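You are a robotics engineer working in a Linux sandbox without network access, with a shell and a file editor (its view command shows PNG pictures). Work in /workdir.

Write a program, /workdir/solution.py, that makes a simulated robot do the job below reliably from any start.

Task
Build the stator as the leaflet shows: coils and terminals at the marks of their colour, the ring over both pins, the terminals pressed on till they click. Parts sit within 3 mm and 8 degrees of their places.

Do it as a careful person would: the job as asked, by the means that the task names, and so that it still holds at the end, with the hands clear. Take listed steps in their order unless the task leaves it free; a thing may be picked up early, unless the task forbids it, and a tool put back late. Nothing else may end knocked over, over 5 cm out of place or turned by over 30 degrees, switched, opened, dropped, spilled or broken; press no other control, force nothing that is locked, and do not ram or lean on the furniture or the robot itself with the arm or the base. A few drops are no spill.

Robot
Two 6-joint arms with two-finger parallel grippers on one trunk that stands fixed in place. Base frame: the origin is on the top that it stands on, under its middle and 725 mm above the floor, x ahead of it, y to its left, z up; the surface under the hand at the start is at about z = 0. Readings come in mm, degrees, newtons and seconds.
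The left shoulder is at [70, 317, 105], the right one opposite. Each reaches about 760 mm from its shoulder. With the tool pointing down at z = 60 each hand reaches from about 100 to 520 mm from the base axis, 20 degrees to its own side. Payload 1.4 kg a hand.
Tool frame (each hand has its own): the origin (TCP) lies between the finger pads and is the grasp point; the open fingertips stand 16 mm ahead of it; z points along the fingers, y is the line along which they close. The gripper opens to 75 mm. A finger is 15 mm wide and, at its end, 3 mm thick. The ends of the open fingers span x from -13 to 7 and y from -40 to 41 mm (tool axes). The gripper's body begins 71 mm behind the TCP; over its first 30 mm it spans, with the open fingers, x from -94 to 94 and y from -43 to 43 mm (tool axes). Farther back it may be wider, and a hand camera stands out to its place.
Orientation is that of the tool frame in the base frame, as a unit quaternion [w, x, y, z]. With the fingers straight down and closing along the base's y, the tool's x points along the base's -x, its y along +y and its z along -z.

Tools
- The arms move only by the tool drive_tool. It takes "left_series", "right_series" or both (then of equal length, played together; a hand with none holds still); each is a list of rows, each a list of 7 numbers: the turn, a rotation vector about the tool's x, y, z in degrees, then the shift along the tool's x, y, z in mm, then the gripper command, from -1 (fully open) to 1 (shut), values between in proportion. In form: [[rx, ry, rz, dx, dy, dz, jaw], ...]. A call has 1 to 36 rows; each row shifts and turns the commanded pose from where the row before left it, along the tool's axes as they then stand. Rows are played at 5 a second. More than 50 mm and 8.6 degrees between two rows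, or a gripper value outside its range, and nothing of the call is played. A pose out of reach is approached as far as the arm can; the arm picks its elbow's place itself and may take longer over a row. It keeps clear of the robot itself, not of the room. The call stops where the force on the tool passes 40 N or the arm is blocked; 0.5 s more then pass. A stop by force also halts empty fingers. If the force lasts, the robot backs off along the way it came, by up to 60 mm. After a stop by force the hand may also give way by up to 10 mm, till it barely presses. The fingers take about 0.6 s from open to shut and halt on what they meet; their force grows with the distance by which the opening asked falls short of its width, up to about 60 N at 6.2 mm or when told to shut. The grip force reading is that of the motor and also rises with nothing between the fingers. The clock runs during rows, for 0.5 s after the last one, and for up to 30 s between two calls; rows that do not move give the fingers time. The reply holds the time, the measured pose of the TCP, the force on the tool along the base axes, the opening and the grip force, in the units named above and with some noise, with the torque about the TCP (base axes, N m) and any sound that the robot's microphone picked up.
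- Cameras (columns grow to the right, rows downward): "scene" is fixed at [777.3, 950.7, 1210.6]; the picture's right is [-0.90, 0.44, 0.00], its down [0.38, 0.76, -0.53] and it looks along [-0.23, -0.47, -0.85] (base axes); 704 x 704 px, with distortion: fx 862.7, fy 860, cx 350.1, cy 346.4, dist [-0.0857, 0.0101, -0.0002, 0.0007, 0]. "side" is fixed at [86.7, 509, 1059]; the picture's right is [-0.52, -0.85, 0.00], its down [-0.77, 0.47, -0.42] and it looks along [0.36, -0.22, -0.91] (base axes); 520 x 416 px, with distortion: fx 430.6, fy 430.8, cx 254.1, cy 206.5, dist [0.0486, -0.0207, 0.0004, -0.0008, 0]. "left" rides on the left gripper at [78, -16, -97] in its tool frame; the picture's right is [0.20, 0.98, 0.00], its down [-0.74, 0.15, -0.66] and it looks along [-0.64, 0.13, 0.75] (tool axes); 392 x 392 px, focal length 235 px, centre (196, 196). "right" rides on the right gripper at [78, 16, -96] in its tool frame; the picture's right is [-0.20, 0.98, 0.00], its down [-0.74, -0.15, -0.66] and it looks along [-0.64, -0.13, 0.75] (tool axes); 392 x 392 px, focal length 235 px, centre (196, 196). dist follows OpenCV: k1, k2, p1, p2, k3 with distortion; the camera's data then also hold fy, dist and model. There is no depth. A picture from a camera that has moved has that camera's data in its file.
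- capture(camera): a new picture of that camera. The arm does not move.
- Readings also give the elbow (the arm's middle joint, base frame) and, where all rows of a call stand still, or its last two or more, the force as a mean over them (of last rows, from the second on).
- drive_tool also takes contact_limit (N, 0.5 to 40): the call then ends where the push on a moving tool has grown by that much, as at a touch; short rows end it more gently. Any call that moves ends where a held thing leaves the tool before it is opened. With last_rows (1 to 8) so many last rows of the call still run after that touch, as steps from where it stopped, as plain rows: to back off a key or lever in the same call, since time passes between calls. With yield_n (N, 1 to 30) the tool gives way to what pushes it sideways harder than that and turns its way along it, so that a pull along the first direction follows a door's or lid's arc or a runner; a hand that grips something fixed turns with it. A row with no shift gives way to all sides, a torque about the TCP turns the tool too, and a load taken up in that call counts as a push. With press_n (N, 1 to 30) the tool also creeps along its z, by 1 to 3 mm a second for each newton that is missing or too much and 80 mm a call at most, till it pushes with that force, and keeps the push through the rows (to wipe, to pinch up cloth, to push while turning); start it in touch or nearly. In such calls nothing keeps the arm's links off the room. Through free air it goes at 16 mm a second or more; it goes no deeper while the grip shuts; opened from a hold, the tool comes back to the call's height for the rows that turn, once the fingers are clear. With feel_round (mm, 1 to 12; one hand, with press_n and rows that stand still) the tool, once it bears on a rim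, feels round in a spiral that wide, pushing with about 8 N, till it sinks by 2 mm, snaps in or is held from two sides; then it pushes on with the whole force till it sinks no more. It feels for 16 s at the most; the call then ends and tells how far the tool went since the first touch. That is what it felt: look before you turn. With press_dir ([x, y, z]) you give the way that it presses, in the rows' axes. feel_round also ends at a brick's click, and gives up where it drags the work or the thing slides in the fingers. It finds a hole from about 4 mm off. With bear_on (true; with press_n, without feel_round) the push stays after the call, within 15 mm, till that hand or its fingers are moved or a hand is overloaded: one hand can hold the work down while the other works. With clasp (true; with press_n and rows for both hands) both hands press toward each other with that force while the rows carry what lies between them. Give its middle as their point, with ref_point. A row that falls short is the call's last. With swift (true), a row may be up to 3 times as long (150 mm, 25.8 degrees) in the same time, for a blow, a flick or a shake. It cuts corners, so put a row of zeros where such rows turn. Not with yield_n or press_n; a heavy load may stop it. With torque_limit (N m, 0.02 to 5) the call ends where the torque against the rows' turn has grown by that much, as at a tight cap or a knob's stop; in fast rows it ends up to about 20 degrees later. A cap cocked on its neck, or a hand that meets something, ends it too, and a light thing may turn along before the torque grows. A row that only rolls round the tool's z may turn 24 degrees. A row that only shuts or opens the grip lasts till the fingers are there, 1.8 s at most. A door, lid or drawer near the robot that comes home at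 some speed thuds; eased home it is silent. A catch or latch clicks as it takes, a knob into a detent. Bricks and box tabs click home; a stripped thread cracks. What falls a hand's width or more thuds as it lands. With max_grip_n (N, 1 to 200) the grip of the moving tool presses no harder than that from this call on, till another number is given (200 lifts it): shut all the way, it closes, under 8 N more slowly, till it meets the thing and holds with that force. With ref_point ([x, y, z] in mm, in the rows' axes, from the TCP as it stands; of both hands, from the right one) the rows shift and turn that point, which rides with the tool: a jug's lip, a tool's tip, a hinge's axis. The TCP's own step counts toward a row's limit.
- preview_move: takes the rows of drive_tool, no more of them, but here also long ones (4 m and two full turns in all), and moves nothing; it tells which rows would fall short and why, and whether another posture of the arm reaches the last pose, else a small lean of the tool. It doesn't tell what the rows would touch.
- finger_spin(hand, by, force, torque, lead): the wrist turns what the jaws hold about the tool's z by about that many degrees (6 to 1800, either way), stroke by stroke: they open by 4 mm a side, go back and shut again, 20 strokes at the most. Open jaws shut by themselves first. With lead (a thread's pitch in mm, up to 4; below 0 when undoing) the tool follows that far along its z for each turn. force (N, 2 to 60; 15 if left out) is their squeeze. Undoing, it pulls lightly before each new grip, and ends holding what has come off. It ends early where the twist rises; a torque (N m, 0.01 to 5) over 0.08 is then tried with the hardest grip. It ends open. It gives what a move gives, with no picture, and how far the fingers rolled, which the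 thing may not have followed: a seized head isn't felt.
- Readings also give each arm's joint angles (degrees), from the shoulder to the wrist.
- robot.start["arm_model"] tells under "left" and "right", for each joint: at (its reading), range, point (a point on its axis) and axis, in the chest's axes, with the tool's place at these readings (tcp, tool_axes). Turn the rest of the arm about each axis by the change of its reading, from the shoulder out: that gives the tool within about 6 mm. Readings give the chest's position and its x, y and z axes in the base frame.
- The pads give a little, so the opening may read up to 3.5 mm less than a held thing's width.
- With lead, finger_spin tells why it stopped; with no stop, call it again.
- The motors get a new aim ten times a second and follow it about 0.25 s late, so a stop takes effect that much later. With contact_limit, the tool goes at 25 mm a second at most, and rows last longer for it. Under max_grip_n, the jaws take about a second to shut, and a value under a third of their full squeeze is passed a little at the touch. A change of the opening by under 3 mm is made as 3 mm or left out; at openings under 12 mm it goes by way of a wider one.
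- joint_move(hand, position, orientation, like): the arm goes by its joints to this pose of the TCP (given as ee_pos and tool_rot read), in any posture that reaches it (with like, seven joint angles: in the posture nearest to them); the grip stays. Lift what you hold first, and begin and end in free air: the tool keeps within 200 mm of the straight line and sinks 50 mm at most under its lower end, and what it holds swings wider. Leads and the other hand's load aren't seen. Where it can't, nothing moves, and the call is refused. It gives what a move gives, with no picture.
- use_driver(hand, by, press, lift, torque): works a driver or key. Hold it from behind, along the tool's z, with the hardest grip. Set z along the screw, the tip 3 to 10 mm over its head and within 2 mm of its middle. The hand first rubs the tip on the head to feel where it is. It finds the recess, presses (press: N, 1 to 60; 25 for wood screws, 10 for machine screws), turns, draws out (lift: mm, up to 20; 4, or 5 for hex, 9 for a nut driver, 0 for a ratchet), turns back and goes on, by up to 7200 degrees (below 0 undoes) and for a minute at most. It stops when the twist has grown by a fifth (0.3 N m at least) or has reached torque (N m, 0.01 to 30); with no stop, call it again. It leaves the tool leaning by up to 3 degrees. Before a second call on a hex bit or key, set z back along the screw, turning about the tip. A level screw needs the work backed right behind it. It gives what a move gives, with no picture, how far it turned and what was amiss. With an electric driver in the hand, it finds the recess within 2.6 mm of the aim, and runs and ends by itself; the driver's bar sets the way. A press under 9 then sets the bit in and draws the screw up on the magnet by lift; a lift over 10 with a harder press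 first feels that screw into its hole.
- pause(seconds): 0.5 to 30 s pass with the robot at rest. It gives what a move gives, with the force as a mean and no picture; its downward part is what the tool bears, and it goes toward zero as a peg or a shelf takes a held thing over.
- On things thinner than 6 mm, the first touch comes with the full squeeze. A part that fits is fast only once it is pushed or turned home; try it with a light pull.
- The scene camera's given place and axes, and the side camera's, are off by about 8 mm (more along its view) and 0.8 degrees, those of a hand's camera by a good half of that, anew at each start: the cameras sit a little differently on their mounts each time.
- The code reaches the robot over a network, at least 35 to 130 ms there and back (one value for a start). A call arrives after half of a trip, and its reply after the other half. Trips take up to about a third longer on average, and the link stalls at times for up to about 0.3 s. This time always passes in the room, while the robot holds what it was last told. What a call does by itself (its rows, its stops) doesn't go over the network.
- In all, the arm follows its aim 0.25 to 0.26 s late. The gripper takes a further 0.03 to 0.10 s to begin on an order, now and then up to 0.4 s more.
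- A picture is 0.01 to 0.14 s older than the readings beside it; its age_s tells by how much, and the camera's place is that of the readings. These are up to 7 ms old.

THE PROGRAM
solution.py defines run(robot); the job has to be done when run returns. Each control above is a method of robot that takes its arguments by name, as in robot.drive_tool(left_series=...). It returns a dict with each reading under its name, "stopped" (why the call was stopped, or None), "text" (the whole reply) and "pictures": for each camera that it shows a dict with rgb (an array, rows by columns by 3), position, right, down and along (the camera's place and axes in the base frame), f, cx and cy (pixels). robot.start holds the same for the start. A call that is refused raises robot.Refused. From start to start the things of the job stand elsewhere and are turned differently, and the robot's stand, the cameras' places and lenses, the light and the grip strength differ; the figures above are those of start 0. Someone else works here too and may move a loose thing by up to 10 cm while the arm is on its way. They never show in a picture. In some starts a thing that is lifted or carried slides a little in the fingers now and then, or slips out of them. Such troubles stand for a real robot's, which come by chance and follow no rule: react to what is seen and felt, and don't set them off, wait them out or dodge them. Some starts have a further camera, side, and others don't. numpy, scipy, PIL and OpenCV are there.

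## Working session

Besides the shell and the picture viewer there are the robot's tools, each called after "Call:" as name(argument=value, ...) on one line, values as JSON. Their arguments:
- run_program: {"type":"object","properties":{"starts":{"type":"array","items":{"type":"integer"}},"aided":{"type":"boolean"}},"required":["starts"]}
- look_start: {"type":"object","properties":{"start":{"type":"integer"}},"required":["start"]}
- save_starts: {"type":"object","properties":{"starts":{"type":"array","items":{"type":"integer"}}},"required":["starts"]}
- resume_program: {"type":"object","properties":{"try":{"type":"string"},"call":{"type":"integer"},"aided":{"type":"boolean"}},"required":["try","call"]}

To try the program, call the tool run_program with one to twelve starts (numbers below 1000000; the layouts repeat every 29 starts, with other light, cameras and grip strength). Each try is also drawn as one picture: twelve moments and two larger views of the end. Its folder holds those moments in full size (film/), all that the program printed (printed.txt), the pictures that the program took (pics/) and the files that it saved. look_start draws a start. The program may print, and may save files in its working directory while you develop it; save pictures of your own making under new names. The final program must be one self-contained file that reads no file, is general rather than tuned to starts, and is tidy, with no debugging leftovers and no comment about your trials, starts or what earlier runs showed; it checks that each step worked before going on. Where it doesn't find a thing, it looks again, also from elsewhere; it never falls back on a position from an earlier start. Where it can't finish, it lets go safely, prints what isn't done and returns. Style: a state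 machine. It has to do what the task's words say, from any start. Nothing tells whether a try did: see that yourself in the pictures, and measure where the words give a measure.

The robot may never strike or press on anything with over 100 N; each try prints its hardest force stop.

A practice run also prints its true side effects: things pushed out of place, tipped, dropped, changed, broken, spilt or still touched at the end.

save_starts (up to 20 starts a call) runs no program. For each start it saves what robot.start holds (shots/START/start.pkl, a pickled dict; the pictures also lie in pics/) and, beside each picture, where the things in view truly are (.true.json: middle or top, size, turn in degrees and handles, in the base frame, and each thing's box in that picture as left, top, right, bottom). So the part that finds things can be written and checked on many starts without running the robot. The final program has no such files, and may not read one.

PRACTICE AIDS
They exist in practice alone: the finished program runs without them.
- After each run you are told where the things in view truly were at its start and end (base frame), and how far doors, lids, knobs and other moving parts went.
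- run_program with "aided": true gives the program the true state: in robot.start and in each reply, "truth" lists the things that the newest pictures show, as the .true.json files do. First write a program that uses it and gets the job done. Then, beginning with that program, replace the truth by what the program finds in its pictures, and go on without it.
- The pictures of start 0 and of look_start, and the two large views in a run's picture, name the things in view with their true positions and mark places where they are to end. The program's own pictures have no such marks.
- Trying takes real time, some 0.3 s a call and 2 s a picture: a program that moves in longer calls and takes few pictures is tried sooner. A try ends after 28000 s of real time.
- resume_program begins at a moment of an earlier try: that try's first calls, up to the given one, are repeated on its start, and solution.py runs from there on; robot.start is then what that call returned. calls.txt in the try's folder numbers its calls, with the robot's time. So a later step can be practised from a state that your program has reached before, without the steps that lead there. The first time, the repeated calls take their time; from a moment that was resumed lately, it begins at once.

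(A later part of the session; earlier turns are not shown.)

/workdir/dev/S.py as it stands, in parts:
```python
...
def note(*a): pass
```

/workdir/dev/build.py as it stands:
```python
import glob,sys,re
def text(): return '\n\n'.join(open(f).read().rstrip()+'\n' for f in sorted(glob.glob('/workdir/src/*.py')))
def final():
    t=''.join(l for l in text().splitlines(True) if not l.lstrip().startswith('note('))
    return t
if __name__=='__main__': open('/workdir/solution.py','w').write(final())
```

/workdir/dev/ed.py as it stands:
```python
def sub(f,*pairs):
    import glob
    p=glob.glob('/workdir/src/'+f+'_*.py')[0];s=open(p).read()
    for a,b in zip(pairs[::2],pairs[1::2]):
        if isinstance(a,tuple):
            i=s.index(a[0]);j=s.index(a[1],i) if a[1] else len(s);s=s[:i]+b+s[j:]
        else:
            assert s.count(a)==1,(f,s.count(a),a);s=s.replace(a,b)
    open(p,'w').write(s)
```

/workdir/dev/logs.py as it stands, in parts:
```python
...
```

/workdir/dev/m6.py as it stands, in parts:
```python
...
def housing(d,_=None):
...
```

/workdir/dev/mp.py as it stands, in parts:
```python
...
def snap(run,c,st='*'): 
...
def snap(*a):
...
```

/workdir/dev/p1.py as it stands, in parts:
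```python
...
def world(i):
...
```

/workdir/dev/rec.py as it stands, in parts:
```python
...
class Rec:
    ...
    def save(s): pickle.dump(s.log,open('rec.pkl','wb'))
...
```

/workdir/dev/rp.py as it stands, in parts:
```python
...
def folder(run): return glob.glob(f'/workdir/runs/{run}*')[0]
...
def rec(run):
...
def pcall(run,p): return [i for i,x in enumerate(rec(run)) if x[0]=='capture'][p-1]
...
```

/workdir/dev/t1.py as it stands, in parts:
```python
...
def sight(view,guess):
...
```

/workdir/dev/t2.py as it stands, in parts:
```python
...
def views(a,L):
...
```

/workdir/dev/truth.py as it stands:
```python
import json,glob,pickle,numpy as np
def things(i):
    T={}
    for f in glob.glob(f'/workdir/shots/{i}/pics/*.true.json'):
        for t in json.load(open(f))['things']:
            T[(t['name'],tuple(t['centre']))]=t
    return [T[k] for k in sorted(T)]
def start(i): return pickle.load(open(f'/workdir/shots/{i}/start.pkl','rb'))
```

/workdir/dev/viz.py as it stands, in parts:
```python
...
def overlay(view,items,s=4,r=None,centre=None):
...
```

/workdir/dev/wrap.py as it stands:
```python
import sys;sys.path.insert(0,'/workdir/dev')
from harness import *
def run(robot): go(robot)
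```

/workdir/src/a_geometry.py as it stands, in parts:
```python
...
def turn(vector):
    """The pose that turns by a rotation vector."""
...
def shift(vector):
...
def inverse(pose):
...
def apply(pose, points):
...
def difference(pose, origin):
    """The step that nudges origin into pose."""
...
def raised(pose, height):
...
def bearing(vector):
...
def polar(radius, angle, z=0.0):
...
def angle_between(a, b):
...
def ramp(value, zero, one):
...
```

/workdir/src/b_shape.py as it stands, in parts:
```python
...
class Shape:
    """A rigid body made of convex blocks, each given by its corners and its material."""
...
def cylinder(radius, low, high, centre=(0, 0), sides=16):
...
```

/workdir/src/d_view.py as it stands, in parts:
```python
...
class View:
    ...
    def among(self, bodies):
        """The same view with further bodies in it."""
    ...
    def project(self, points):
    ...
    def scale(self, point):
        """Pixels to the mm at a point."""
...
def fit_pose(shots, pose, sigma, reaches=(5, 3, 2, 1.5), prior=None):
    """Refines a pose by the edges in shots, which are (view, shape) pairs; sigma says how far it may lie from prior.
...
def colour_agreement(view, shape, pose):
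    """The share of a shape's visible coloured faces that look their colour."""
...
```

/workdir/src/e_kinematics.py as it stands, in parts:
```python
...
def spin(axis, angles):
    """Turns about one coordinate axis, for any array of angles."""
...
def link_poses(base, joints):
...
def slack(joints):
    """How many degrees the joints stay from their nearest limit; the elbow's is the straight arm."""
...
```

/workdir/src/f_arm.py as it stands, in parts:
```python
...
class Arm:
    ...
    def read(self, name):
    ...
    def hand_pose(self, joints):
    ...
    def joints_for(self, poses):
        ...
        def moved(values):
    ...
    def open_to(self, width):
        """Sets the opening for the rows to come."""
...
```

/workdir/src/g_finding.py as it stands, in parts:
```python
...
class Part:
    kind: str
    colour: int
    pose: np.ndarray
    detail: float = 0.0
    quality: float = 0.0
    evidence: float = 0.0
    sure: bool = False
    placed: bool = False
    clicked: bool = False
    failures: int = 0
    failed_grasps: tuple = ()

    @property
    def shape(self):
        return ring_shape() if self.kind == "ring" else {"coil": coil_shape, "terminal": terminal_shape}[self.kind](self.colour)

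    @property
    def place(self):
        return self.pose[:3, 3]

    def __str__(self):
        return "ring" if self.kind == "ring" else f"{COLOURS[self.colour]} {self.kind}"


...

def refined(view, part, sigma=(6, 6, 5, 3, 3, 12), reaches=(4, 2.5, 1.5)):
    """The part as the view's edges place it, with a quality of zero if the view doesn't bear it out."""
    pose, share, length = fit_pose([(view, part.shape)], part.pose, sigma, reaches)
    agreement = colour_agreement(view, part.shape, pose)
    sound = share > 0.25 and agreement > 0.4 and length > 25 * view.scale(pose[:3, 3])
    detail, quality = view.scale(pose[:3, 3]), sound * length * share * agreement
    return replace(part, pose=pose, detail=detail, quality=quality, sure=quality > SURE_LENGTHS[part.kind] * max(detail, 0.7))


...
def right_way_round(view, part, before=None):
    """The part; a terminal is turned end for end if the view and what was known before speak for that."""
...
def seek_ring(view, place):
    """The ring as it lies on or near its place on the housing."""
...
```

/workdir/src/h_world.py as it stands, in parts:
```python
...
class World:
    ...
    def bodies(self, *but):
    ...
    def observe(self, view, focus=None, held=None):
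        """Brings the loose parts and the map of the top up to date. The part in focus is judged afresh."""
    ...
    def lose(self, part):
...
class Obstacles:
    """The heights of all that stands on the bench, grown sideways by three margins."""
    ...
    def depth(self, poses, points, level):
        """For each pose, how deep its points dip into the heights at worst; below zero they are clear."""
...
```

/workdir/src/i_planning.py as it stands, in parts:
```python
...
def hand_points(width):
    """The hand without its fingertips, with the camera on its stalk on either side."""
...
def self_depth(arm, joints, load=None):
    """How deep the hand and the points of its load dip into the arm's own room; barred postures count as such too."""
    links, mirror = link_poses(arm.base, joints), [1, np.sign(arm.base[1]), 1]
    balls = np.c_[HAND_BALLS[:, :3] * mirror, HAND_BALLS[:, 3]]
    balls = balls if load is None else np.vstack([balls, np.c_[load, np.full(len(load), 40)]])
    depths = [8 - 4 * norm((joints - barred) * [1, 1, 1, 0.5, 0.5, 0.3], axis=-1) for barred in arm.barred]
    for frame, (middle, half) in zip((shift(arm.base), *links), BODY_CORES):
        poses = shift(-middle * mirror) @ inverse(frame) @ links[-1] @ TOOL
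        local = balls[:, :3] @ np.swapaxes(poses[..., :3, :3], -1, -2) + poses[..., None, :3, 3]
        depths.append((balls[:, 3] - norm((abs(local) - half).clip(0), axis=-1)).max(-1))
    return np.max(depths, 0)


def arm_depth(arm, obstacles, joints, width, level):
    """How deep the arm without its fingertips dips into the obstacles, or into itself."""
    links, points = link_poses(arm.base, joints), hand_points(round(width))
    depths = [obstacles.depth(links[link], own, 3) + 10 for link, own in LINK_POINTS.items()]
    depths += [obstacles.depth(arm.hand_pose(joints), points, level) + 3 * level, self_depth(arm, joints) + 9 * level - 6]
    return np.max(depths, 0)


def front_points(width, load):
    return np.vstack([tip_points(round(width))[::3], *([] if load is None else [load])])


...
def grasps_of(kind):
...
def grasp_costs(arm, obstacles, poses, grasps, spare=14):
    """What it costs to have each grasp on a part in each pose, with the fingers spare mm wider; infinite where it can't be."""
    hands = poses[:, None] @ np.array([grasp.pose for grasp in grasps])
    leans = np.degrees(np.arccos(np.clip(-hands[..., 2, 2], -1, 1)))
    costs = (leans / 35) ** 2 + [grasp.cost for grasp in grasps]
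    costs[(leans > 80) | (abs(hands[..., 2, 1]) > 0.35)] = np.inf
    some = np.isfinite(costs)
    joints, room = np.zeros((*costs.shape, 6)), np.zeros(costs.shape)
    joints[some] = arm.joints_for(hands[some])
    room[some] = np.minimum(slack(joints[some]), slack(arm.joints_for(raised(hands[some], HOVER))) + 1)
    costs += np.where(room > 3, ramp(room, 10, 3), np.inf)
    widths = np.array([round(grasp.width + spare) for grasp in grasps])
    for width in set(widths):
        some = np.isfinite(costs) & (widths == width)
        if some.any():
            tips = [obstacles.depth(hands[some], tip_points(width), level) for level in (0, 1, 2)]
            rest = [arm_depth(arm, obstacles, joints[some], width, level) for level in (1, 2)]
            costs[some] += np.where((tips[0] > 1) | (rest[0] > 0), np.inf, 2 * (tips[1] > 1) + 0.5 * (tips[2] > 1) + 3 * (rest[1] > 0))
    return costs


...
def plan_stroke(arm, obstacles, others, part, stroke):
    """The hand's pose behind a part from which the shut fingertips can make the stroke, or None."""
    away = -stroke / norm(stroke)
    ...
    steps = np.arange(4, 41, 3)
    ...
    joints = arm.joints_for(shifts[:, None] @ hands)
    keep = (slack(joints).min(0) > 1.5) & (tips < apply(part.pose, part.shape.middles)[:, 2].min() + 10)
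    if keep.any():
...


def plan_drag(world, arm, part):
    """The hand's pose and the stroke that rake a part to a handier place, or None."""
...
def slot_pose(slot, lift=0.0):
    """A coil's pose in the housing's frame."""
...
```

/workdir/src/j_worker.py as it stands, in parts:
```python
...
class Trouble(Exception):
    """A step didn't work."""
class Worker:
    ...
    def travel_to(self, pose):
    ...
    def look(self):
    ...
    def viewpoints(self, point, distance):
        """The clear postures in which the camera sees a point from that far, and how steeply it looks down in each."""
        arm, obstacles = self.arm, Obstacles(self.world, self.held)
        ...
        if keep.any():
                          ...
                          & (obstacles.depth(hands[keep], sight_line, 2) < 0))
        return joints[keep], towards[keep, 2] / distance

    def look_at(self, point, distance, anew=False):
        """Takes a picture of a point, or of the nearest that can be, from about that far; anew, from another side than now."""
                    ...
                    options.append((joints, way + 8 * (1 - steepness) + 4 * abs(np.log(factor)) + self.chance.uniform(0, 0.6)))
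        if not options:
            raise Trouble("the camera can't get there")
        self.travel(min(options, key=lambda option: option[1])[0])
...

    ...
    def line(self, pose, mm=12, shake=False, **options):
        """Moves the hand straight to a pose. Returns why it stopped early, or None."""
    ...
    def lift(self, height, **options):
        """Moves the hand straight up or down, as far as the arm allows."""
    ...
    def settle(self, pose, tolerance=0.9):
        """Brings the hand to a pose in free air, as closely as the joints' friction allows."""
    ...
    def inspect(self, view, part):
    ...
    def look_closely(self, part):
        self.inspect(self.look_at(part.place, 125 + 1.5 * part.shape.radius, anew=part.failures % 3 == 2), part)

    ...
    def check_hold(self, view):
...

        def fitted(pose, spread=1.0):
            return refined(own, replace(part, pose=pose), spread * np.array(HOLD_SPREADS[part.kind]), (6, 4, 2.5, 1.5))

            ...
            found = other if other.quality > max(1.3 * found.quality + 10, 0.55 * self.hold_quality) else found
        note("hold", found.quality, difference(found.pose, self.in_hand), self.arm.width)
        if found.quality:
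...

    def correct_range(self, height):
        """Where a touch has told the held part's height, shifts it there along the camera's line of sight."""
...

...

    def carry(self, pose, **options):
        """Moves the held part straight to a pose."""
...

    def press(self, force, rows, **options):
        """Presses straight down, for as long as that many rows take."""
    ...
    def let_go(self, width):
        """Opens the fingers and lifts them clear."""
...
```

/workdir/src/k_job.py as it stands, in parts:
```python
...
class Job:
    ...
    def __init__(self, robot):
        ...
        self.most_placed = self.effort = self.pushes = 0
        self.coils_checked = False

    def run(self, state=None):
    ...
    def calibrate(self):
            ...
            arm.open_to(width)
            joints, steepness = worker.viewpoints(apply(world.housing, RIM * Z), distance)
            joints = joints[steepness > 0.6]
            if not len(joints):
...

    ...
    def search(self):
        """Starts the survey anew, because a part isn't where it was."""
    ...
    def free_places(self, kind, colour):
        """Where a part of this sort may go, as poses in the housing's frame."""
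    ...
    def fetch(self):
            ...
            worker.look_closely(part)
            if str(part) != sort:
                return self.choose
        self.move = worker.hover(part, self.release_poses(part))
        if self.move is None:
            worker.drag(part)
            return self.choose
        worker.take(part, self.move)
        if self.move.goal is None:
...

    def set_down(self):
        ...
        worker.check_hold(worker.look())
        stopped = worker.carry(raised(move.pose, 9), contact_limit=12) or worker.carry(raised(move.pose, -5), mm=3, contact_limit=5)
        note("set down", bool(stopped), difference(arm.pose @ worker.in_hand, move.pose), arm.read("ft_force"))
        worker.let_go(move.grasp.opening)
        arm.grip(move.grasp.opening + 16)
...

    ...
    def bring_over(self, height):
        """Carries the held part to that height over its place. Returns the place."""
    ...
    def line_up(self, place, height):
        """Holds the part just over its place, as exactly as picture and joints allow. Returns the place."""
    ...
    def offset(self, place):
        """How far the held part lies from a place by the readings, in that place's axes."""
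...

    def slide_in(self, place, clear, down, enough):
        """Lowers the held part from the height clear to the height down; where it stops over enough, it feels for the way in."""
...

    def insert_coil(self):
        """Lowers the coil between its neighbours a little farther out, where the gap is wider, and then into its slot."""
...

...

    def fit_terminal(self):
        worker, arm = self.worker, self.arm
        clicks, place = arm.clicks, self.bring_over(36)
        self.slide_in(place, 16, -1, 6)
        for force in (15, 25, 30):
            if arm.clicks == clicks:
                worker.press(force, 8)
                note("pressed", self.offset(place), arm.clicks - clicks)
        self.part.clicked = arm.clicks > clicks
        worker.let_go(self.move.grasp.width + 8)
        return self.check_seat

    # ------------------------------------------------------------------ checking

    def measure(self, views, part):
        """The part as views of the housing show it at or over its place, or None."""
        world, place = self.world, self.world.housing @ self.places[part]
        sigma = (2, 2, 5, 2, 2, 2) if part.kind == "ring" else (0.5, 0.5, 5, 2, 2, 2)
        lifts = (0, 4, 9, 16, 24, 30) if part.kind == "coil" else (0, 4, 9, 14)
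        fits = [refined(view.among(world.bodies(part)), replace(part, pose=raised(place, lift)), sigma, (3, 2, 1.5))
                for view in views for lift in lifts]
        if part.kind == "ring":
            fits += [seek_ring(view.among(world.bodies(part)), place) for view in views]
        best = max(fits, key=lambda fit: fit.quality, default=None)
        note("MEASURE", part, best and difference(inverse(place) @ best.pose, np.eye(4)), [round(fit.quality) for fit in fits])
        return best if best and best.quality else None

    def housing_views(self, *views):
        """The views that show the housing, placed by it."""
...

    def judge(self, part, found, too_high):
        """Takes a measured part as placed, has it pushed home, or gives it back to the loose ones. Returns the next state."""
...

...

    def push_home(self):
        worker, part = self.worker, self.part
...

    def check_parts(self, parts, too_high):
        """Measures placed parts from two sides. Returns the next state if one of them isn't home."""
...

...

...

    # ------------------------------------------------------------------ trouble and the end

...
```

View /workdir/v/a.png

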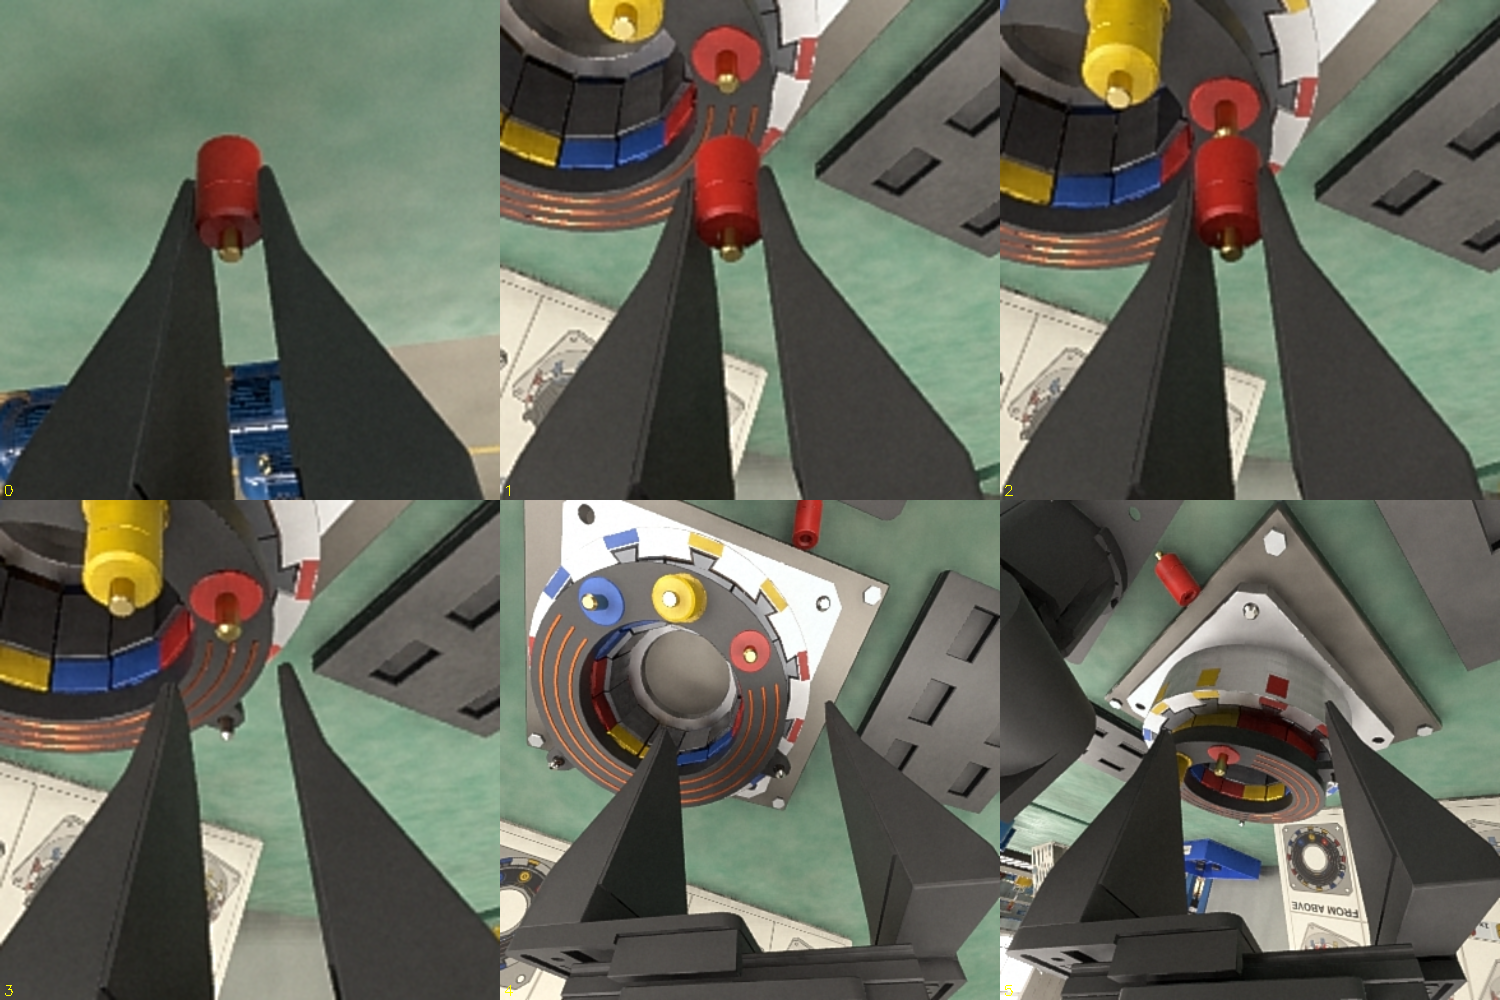

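```bash
cd /workdir; grep -h "pressed" runs/02[145]*/log.txt | awk '{print $NF}' | tr '\n' ' '; echo; grep -h -B1 "pressed" runs/02[145]*/log.txt | cut -c1-90 | head -40; cd dev; cat > t4.py <<'E'
from mp import *
job=snap('025_start7',660,'fit_terminal');V=views(job.arm,rec('025_start7')[:pcall('025_start7',126)+1]);w=job.worker;part=w.held
ims=[]
for p in (124,125,126):
    view=V[p];own=view.moved(inverse(view.hand))
    for reaches in ((6,4,2.5,1.5),(3,2,1.5)):
        pose,share,length=fit_pose([(own,part.shape)],w.in_hand,HOLD_SPREADS['terminal'],reaches)
        print(p,difference(pose,w.in_hand).round(1),round(share,2),round(length),round(25*own.scale(pose[:3,3])),colour_agreement(own,part.shape,pose))
    ims.append(overlay(own,[(part.shape,w.in_hand)],4)[500:1000,550:1050])
save(ims)
E
python3 t4.py
```

```text
0 0 0 0 0 0 0 1 1 1 0 0 0 0 0 0 
[785 990s p144] felt [ 1.6  1.1 -1.4 -0.3 -0.1  0.3]
[786 1008s p144] pressed [ 0.7  0.2 -2.2 -1.1  0.6 -0.3] 0
[787 1025s p144] pressed [ 0.9  0.2 -2.4 -1.   0.9 -0.6] 0
--
[1432 2237s p246] felt [-0.1 -0.6  0.3  0.3  0.6 -0.3]
[1433 2254s p246] pressed [-1.5 -0.4  0.1  0.1  1.8 -0.4] 0
[1434 2271s p246] pressed [-1.4 -0.4  0.1  0.2  1.7 -0.4] 0
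--
[735 946s p140] felt [ 4.3  0.2  5.6 -0.3  0.   0.3]
[736 949s p140] pressed [ 4.5 -0.5  4.3 -1.9 -0.5 -0.2] 0
[737 951s p140] pressed [ 4.7 -0.4  1.3 -3.2 -1.2 -0.2] 0
[738 953s p140] pressed [ 7.3  0.2 -4.2 -3.8 -2.5  0. ] 0
--
[871 1111s p163] leant [ 0.6  0.5  4.1 -0.1 -0.5  0.2]
[872 1114s p163] pressed [ 0.9  0.5  0.3 -1.1 -0.6  1.1] 1
--
[933 1184s p173] in [-0.1  0.4  0.3 -0.3 -0.1  0.2]
[934 1186s p173] pressed [-0.9 -0.2 -2.  -1.5 -0.6  0.1] 1
--
[1053 1365s p199] in [ 0.8  0.7  2.8 -0.1 -0.3 -0. ]
[1054 1367s p199] pressed [-0.   0.5  0.7 -1.  -0.5  0.5] 1
--
[603 743s p116] STOPPED right hand out of reach, approached as far as the arm can: row 2 (
[603 743s p116] pressed [ 0.7  0.3 -0.6  0.3  0.4 -0. ] 0
[604 744s p116] STOPPED right hand out of reach, approached as far as the arm can: row 1 (
[604 744s p116] pressed [ 0.7  0.3 -0.9  0.3  0.5 -0. ] 0
[605 745s p116] STOPPED right hand out of reach, approached as far as the arm can: row 1 (
[605 745s p116] pressed [ 0.6  0.4 -0.9  0.3  0.5 -0. ] 0
--
[671 831s p126] in [ 0.4 -1.1  5.7 -0.   0.1  0.2]
[672 833s p126] pressed [ 1.2 -1.   5.   0.7  1.2 -0.6] 0
[673 834s p126] STOPPED right hand out of reach, approached as far as the arm can: row 1 (
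[673 834s p126] pressed [ 1.2 -1.1  4.8  0.8  1.4 -0.6] 0
[674 834s p126] STOPPED right hand out of reach, approached as far as the arm can: row 1 (
[674 834s p126] pressed [ 1.1 -1.   4.8  0.8  1.5 -0.6] 0
124 [-0.  -0.   0.1 -0.  -0.2  0. ] 0.71 63 45 0.9137665496051239
124 [-0.  -0.1  0.1 -0.  -0.2  0. ] 0.69 62 45 0.9149831935601194
125 [ 0.1 -0.3  0.   0.1  0.1 -0. ] 0.47 42 45 0.9643895552095764
125 [ 0.3 -0.3  0.1  0.2 -0.7 -0. ] 0.61 55 46 0.9670651355421687
126 [-0.  -0.2 -0.  -0.   0.6  0. ] 0.46 41 45 0.9415993218768623
126 [ 0.2 -0.2  0.   0.1 -1.  -0. ] 0.63 56 46 0.9453566421527151
```

View /workdir/v/a.png

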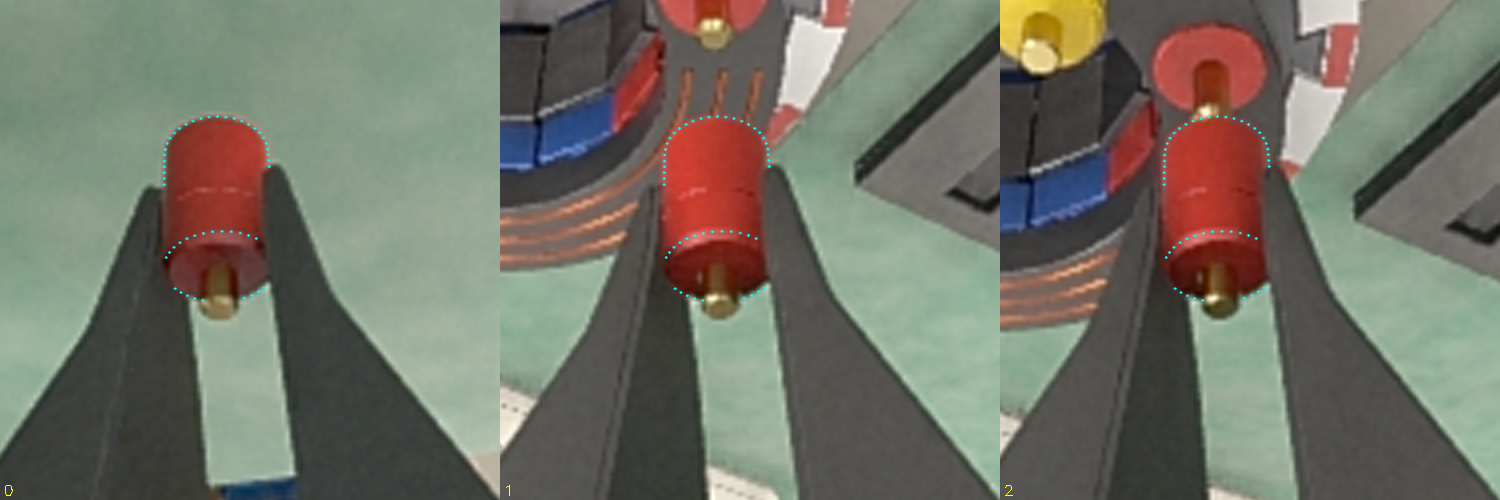

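```bash
cd /workdir/dev; cat > t4.py <<'E'
from mp import *
import glob
D=[]
for run in ('025_start7','024_start0'):
    for f in sorted(glob.glob(folder(run)+'/snap_*_fit_terminal.pkl')):
        c=int(re.search(r'snap_(\d+)',f)[1]);job=snap(run,c,'fit_terminal');L=rec(run);p=sum(x[0]=='capture' for x in L[:c+1])
        try: V=views(job.arm,L[:pcall(run,p+2)+1])
        except Exception as e: print(run,c,e);continue
        for q in (p,p+1,p+2): D.append((V[q].moved(inverse(V[q].hand)),job.worker.in_hand,job.worker.held.colour))
print(len(D))
def shp(c,r=7.6,z1=7.1,r2=7.6,top=7.1,b=0):
    return Shape([(cylinder(r,-14+b,z1,sides=20)+cylinder(r2,0,top,sides=20)+cylinder(r-b,-14,0,sides=20),c),(cylinder(2.2,top,14,sides=8),BRASS)],1.2)
for kw in [{},dict(z1=6.3,r2=6.8),dict(z1=5.9,r2=6.4),dict(z1=6.5,r2=6.6,top=7.5),dict(z1=7,r2=6.6,top=8),dict(z1=7.1,r2=6.4,top=8.3),dict(z1=7.5,r2=6.6,top=8.5),dict(z1=8,r2=7.6,top=8),dict(z1=8.5,r2=7.6,top=8.5),dict(z1=7,r2=6.6,top=8,b=.7)]:
    R=[fit_pose([(v,shp(c,**kw))],h,HOLD_SPREADS['terminal'],(3,2,1.5)) for v,h,c in D]
    print(kw,np.mean([r[1] for r in R]).round(3),np.mean([r[2] for r in R]).round(1),np.mean([difference(r[0],d[1]) for r,d in zip(R,D)],0).round(2))
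E
python3 t4.py
```

```text
18
{} 0.663 53.3 [ 0.03 -0.    0.02  0.03  0.01  0.  ]
{'z1': 6.3, 'r2': 6.8} 0.619 77.2 [-0.34 -0.01 -0.09  0.03  1.43  0.  ]
{'z1': 5.9, 'r2': 6.4} 0.583 75.5 [-0.36  0.02 -0.11  0.05  1.26  0.01]
{'z1': 6.5, 'r2': 6.6, 'top': 7.5} 0.647 83.1 [-0.18  0.02 -0.07  0.06  1.01  0.  ]
{'z1': 7, 'r2': 6.6, 'top': 8} 0.637 82.6 [-0.01  0.01  0.02  0.06  0.27 -0.  ]
{'z1': 7.1, 'r2': 6.4, 'top': 8.3} 0.611 80.9 [ 0.12  0.02  0.04  0.07 -0.33 -0.  ]
{'z1': 7.5, 'r2': 6.6, 'top': 8.5} 0.608 80.2 [ 0.17 -0.01  0.07  0.03 -0.41 -0.01]
{'z1': 8, 'r2': 7.6, 'top': 8} 0.582 48.5 [ 0.11 -0.03  0.02 -0.   -0.03 -0.  ]
{'z1': 8.5, 'r2': 7.6, 'top': 8.5} 0.559 47.2 [-0.2  -0.03 -0.03  0.    0.88  0.  ]
{'z1': 7, 'r2': 6.6, 'top': 8, 'b': 0.7} 0.64 83.9 [ 0.26 -0.   -0.05  0.07  1.12  0.  ]
```

```bash
cd /workdir/dev; cat > x.py <<'E'
from ed import sub
sub('i',
'depths = [8 - 4 * norm(','depths = [20 - 4 * norm(',
('def arm_depth','def front_points'),
'''def arm_depth(arm, obstacles, joints, width, level):
    """How deep the arm without its fingertips dips into the obstacles."""
    links = link_poses(arm.base, joints)
    depths = [obstacles.depth(links[link], own, 3) + 10 for link, own in LINK_POINTS.items()]
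    return np.max([*depths, obstacles.depth(arm.hand_pose(joints), hand_points(round(width)), level) + 3 * level], 0)


''',
('    joints, room = np.zeros((*costs.shape, 6))','    widths = np.array'),
'''    joints, room, crowding = np.zeros((*costs.shape, 6)), np.zeros(costs.shape), np.zeros(costs.shape)
    joints[some], hovering = arm.joints_for(hands[some]), arm.joints_for(raised(hands[some], HOVER))
    room[some] = np.minimum(slack(joints[some]), slack(hovering) + 1)
    crowding[some] = np.maximum(self_depth(arm, joints[some]), self_depth(arm, hovering))
    costs += np.where((room > 3) & (crowding < 8), ramp(room, 10, 3) + 10 * ramp(crowding, -25, 8) ** 3, np.inf)
''',
'''    keep = (slack(joints).min(0) > 1.5) & (tips <''','''    keep = (slack(joints).min(0) > 1.5) & (self_depth(arm, joints).max(0) < -4) & (tips <''')
sub('g',
'''def refined(view, part, sigma=(6, 6, 5, 3, 3, 12), reaches=(4, 2.5, 1.5)):
    """The part as the view's edges place it, with a quality of zero if the view doesn't bear it out."""''',
'''def refined(view, part, sigma=(6, 6, 5, 3, 3, 12), reaches=(4, 2.5, 1.5), least=25):
    """The part as the view's edges place it, with a quality of zero if they don't bear it out over that many mm at least."""''',
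'length > 25 * view','length > least * view')
sub('j',
('        def fitted(pose, spread','        note("hold"'),
'''        def fitted(pose, spread=1.0, reaches=(6, 4, 2.5, 1.5)):
            return refined(own, replace(part, pose=pose), spread * np.array(HOLD_SPREADS[part.kind]), reaches, 10)

        def outline(pose):
            return own.project(apply(pose, part.shape.corners))

        found = max(fitted(self.in_hand, reaches=(3, 2, 1.5)), fitted(self.in_hand), key=lambda fit: fit.quality)
        turned = right_way_round(own, found, found)
        if turned.pose[:3, 2] @ found.pose[:3, 2] < 0:
            self.in_hand, part.evidence, found = turned.pose, turned.evidence, fitted(turned.pose)
            note("FLIPPED", part.evidence)
        slides = [turn(angle * Y) for angle in (15, -15, 32, -32)] + [shift(5 * way) for way in (Z, X, -X)]
        slides += [turn(angle * Z) for angle in (4, -4, 8, -8) if part.kind == "ring"]
        for slide in slides:
            other = fitted(shift(10 * Z) @ slide @ shift(-10 * Z) @ self.in_hand, 1.5)
            moved = norm(outline(other.pose) - outline(self.in_hand), axis=1).mean() > 2.5
            found = other if moved and other.quality > max(1.3 * found.quality + 10, 0.55 * self.hold_quality) else found
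''',
('    def correct_range','    def carry'),
'''    def correct_range(self, rise):
        """Where a touch has told that the held part is higher than thought, shifts it along the camera's line of sight."""
        ray = self.in_hand[:3, 3] - self.arm.eye[:3, 3]
        self.in_hand = shift(ray * np.clip(rise, -6, 6) / (self.arm.pose[2, :3] @ ray)) @ self.in_hand

    def touch_down(self, pose, beyond):
        """Lowers the hand until it touches, at about that pose. A stop well above it may be the joints' friction."""
        for limit in (5, 8, 12):
            stopped = self.line(raised(pose, -beyond), 3, contact_limit=limit)
            note("  down", bool(stopped), difference(self.arm.pose, pose))
            if not stopped or self.arm.pose[2, 3] < pose[2, 3] + 3:
                break

    def drag(self, part):
        """Rakes a part away from where it can't be gripped."""
        arm = self.arm
        arm.open_to(0)
        for attempt in range(2):
            plan = plan_drag(self.world, arm, part)
            if plan is None:
                raise Trouble(f"there is no way to take the {part}")
            hand, stroke = plan
            note("drag", part, part.place, stroke, hand[:3, 3], arm.joints_for(hand))
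            self.travel_to(raised(hand, HOVER))
            if not attempt:
                self.inspect(self.look(), part)
        self.settle(raised(hand, 22), 2.5)
        self.touch_down(hand, 3)
        self.line(shift(stroke) @ arm.hand_pose(arm.aim), 5, contact_limit=20)
        note("  raked", difference(arm.pose, hand), arm.read("ft_force"))
        self.line(shift(-4 * stroke / norm(stroke) + 4 * Z) @ arm.hand_pose(arm.aim))
        self.lift(HOVER)
        part.pose, part.detail = shift(stroke) @ part.pose, 0.0
        self.world.observe(self.look_at(part.place - stroke / 4, 170 + part.shape.radius), part)

    def push_down(self, point, force):
        """Presses on a point with the nearly shut fingertips."""
        arm, obstacles = self.arm, Obstacles(self.world)
        hands = shift(point) @ spin(2, np.arange(0, 360, 15.0)) @ FLIP @ shift([-0.6, 0, -16])
        joints = np.nan_to_num(arm.joints_for(hands))
        depths = np.maximum(arm_depth(arm, obstacles, joints, 7, 1), self_depth(arm, joints) + 10).clip(-10)
        hand = hands[(depths + norm(joints - arm.aim, axis=1) / 50 + 100 * (slack(joints) < 4)).argmin()]
        arm.open_to(7)
        self.travel_to(raised(hand, 30))
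        self.settle(raised(hand, 12))
        self.touch_down(hand, -1)
        self.press(force, 12)
        note("pushed", difference(arm.pose, hand), arm.clicks)
        self.lift(HOVER + 8)

''')
sub('k',
('        stopped = worker.carry(raised(move.pose, 9)','        worker.let_go(move.grasp.opening)'),
'''        worker.carry(raised(move.pose, 9), contact_limit=12)
        worker.touch_down(move.pose @ inverse(worker.in_hand), 5)
''',
('    def slide_in','    def insert_coil'),
'''    def touch(self, place, down, enough):
        """Lowers the held part to the height down, and leans on it if it stops over enough. Returns the height it gets to."""
        self.worker.carry(raised(place, down), mm=4, contact_limit=8)
        note("in", self.offset(place))
        if self.offset(place)[2] > enough:
            self.worker.press(5, 6)
            note("leant", self.offset(place))
        return self.offset(place)[2]

    def slide_in(self, place, clear, down, enough):
        """Lowers the held part from the height clear to the height down; where it stops over enough, it feels for the way in."""
        for attempt in range(4):
            place = self.line_up(place, clear)
            if self.touch(place, down, enough) > enough:
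                self.worker.press(8, 2, feel_round=3 + attempt)
                note("felt", self.offset(place))
            if self.offset(place)[2] < enough:
                return
            self.worker.lift(clear + 4 - self.offset(place)[2])
        raise Trouble(f"the {self.part} doesn't go in")

''',
('    def fit_terminal','    # ------------------------------------------------------------------ checking'),
'''    def fit_terminal(self):
        """Lowers the terminal onto its post and presses till it clicks. One that stops high has met the post's top."""
        worker, arm = self.worker, self.arm
        clicks, place = arm.clicks, self.bring_over(36)
        for attempt in range(5):
            place = self.line_up(place, 16)
            height = self.touch(place, -1, 4)
            if attempt and height > 4 and arm.clicks == clicks:
                worker.press(8, 2, feel_round=2 + attempt)
                note("felt", self.offset(place))
            for force in (15, 25, 30):
                if arm.clicks == clicks and self.offset(place)[2] < (8 if force == 15 else 4):
                    worker.press(force, 8)
                    note("pressed", self.offset(place), arm.clicks - clicks)
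            self.part.clicked = arm.clicks > clicks
            if self.part.clicked or abs(height) < 3 and norm(self.offset(place)[:2]) < 3:
                worker.let_go(self.move.grasp.width + 8)
                return self.check_seat
            if not attempt and height > 4:
                worker.correct_range(SOCKET_DEPTH - height)
            worker.lift(20 - self.offset(place)[2])
        raise Trouble(f"the {self.part} doesn't go on")

''')
E
python3 x.py; cat > t4.py <<'E'
from p1 import *
w,a=world(7)
gr=[g for g in grasps_of('coil') if g.final]
for k in (2,3,4):
  for h in (0,32,72):
    P=w.housing@slot_pose(k,4+h);H=P@np.array([g.pose for g in gr]);J=a.joints_for(H);print(k,h,self_depth(a,J).round(),slack(J).round())
E
python3 t4.py; python3 p1.py 7 15 21 5
```

```text
2 0 [ -6.  29. -15.  22. -23.  14.] [17.  9. 16.  7. 13. -6.]
2 32 [-18.  11. -20.   3. -21.  -3.] [10.  2.  8.  1.  6. -6.]
2 72 [-32. -15. -33. -21. -31. -23.] [  2.  -6.  -0.  -7.  -3. -11.]
3 0 [6. 3. 7. 4. 8. 5.] [ 9. 12. 11. 12. 11. 10.]
3 32 [-2. -2. -5.  0. -7.  1.] [3. 4. 4. 5. 4. 4.]
3 72 [-17. -21. -16. -19. -16. -19.] [-5. -4. -4. -4. -5. -4.]
4 0 [ 16. -25.  25. -24.  32. -16.] [-12.  14.   3.  16.   9.  18.]
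4 32 [ -4. -25.   5. -24.  14. -23.] [-12.   6.   1.   9.   2.  11.]
4 72 [-23. -36. -19. -37. -12. -36.] [-12.  -3.  -7.   0.  -5.   3.]
7 0 1 2 s7 3 0 1 1 s21 8 1 1 1 s5 1 | 1 | s8 1 | s11 s7 1 | s8 1 3s
15 0 0 1 s8 1 0 1 1 1 1 1 1 2 | 0 | s7 1 | s7 1 | s11 s7 1 2s
21 0 0 3 3 0 0 s11 1 s6 1 1 1 1 s5 1 | d120,l29,z2 1 | s11 s7 1 | s7 1 | 1 3s
5 0 0 2 s7 3 0 0 1 1 1 1 s5 1 s6 1 | 2 | s13 s7 1 | d70,l62,z13 d70,l45,z2 s17 s7 1 | s7 1 3s
```

```bash
cd /workdir/dev; cat > t4.py <<'E'
from mp import *
run='025_start5';job=snap(run,'end');L=rec(run);V=views(job.arm,L);world=job.world
for pair in ((122,123),(127,128),(131,132),(147,148),(163,164)):
    vs=job.housing_views(*[V[p] for p in pair]);A=[];Bj=[]
    for part in world.parts:
        if not part.placed: continue
        place=world.housing@job.places[part];best=job.measure(vs,part)
        if best is None: A.append(np.nan);Bj.append(np.nan);continue
        pose,share,length=fit_pose([(v.among(world.bodies(part)),part.shape) for v in vs],best.pose,(.7,.7,3,2,2,2),(3,2,1.5),place)
        A.append(best.place[2]-place[2,3]);Bj.append(pose[2,3]-place[2,3])
    print(pair,[(v.pose[:3,3]-world.housing[:3,3]).round() for v in vs]);print('  single',np.round(A,1));print('  joint ',np.round(Bj,1))
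E
python3 t4.py; grep -n "coil" ../runs/025_start5/*.txt | grep -v log.txt | tail -14 | cut -c1-200; ls ../runs/025_start5 | grep -v snap
```

```text
(122, 123) [array([-10.,  16., 258.]), array([ 10., -15., 259.])]
  single [ 3.4  3.5 -1.2  3.9  4.7 -2.1 -1.   4.2 -1.7  7.3 -1.1  5.2]
  joint  [-1.3 -0.5 -0.5 -1.1  0.1 -2.  -1.8 -0.6 -1.6  1.8 -0.6  0.1]
(127, 128) [array([-37., -31., 254.]), array([-44., -10., 255.])]
  single [-0.5  1.9  5.   1.2  4.7 -0.2  0.   2.9 -1.3 -1.  -0.9  3.4]
  joint  [ 3.3  0.8 -0.1  0.6  3.3 -0.1 -0.1  2.1 -1.5 -1.7 -0.5  1.6]
(131, 132) [array([-42., -11., 254.]), array([-38., -31., 255.])]
  single [ 4.8  2.3  3.8  0.9  5.1 -0.5 -0.4  2.8 -1.3 -1.1 -0.5  4. ]
  joint  [ 3.3  1.1  1.2  0.5  3.8  0.1 -0.2  1.8  1.6 -1.5  0.1  1.9]
(147, 148) [array([-56.,  -1., 254.]), array([-33., -20., 258.])]
  single [ 5.4  1.6  4.2  3.8  5.1 -1.6 -0.7  2.9  4.4 -1.3 -1.1  3.1]
  joint  [ 2.6  2.1  1.1  0.1  3.3 -0.  -0.7  1.1  1.   0.   0.6  2.1]
(163, 164) [array([-42., -11., 255.]), array([ 10., -15., 260.])]
  single [ 5.   4.6  2.7  1.7  4.6 -0.5 -1.   4.4 -1.9 -2.  -0.8  3.8]
  joint  [ 0.5  0.3  1.3  0.3  1.4  0.1 -0.8 -0.1 -1.2 -1.  -0.5  3.2]
calls.txt
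film
film.png
log.txt
pics
printed.txt
rec.pkl
solution.py
```

```bash
cd /workdir/dev; cat > x.py <<'E'
from ed import sub
sub('j',
'from that far, and how steeply it looks down in each."""','from that far, and the side from which it does in each."""',
'return joints[keep], towards[keep, 2] / distance','return joints[keep], towards[keep] / distance',
('    def look_at','        if not options:\n'),
'''    def look_at(self, point, distance, side=Z):
        """Takes a picture of a point, or of the nearest that can be, from about that far and from about that side."""
        if not self.held:
            self.arm.open_to(70)
        options, handy = [], self.arm.base * [1, 1, 0] + polar(320, bearing(point - self.arm.base), point[2])
        for target in np.linspace(point, handy, 7):
            for factor in (0.75, 1, 1.25, 1.55, 1.9) * (not options):
                for joints, towards in zip(*self.viewpoints(target, factor * distance)):
                    cost = norm(joints - self.arm.aim) / 80 + (8 if side is Z else 25) * (1 - towards @ side) + 4 * abs(np.log(factor))
                    options.append((joints, cost + self.chance.uniform(0, 0.6)))
''',
'''        self.inspect(self.look_at(part.place, 125 + 1.5 * part.shape.radius, anew=part.failures % 3 == 2), part)''',
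'''        side = polar(0.6, self.chance.uniform(0, 360), 0.8) if part.failures % 3 == 2 else Z
        self.inspect(self.look_at(part.place, 125 + 1.5 * part.shape.radius, side), part)''')
sub('k',
'''            joints, steepness = worker.viewpoints(apply(world.housing, RIM * Z), distance)
            joints = joints[steepness > 0.6]''','''            joints, sides = worker.viewpoints(apply(world.housing, RIM * Z), distance)
            joints = joints[sides[:, 2] > 0.6]''',
'        self.coils_checked = False\n','        self.coils_checked = False\n',
'''            if str(part) != sort:
                return self.choose
''','''            if str(part) != sort:
                return self.choose
        for place in self.free_places(part.kind, part.colour):
            if part not in self.places and self.is_over(part, self.world.housing @ place):
                self.places[part], self.pushes = place, 0
                return self.check_seat
''',
('    def measure','    def housing_views'),
'''    def measure(self, views, part):
        """The part as views of the housing show it at or over its place, or None. Only views from two sides tell its height well."""
        place, views = self.world.housing @ self.places[part], [view.among(self.world.bodies(part)) for view in views]
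        sigma = (2, 2, 5, 2, 2, 2) if part.kind == "ring" else (0.5, 0.5, 5, 2, 2, 2)
        lifts = (0, 4, 9, 16, 24, 30) if part.kind == "coil" else (0, 4, 9, 14)
        fits = [refined(view, replace(part, pose=raised(place, lift)), sigma, (3, 2, 1.5), 15) for view in views for lift in lifts]
        fits += [seek_ring(view, place) for view in views if part.kind == "ring"]
        best = max(fits, key=lambda fit: fit.quality, default=None)
        if best and len(views) > 1:
            best.pose = fit_pose([(view, part.shape) for view in views], best.pose, (2, 2, 8, 2, 2, 2), (4, 3, 2, 1.5))[0]
        note("MEASURE", part, best and difference(inverse(place) @ best.pose, np.eye(4)), [round(fit.quality) for fit in fits])
        return best if best and best.quality else None

''',
('    def judge','    def push_home'),
'''    def side_views(self):
        """Two views of the housing, from its left and from its right."""
        middle = apply(self.world.housing, COIL_TOP * Z)
        sides = [polar(0.57, bearing(middle - self.arm.base) + angle, 0.82) for angle in (-90, 90)]
        return self.housing_views(*(self.worker.look_at(middle, 180, side) for side in sides))

    @staticmethod
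    def is_over(part, place, height=None):
        """Whether a part stands in line with a place, and not higher than that; or else so low that a push would seat it."""
        offset = difference(inverse(place) @ part.pose, np.eye(4))
        upright = angle_between(part.pose[:3, 2], place[:3, 2]) < 7 and (part.kind == "terminal" or abs(offset[5]) < 6)
        return upright and norm(offset[:2]) < 2.5 and offset[2] < (height or (26 if part.kind == "coil" else 10))

    def check_seat(self):
        """Looks whether the part that was let go sits in its place, from two sides if it doesn't seem so."""
        part = self.part
        place = self.world.housing @ self.places[part]
        part.pose, part.placed, part.detail = place, False, 0.0
        found = self.measure(self.housing_views(self.worker.look()), part)
        if not (part.clicked or found and self.is_over(found, place, 3)):
            found = self.measure(self.side_views(), part)
        if part.clicked or found and self.is_over(found, place, 3 + self.pushes) and (part.kind != "terminal" or self.pushes > 1):
            part.placed = part.sure = True
            return self.choose
        if found is None:
            self.world.lose(part)
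            return self.search
        part.pose = found.pose
        if self.is_over(part, place) and self.pushes < 3:
            return self.push_home
        part.failures += 1
        return self.choose

''',
('    def check_parts','    # ------------------------------------------------------------------ trouble and the end'),
'''    def check_parts(self, parts):
        """Measures placed parts once more. Returns the next state if one of them isn't home; no part is doubted thrice."""
        views = self.side_views()
        for part in parts:
            found = self.measure(views, part)
            if part.doubts < 2 and not (found and self.is_over(found, part.pose, 3)):
                self.part, self.pushes, part.doubts, part.clicked = part, 0, part.doubts + 1, False
                return self.check_seat
        return None

    def check_coils(self):
        state = self.check_parts([part for part in self.world.parts if part.placed])
        self.coils_checked = state is None
        return state or self.choose

    def check_all(self):
        return self.check_parts([part for part in self.world.parts if part.placed and part.kind != "coil"]) or self.finish

''')
sub('g','    failures: int = 0\n','    failures: int = 0\n    doubts: int = 0\n')
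E
python3 x.py; cd ..; python3 dev/build.py; cp solution.py dev/fallback1.py; cp dev/wrap.py solution.py; cd dev; python3 -c "import S"
```

```text
(no output)
```

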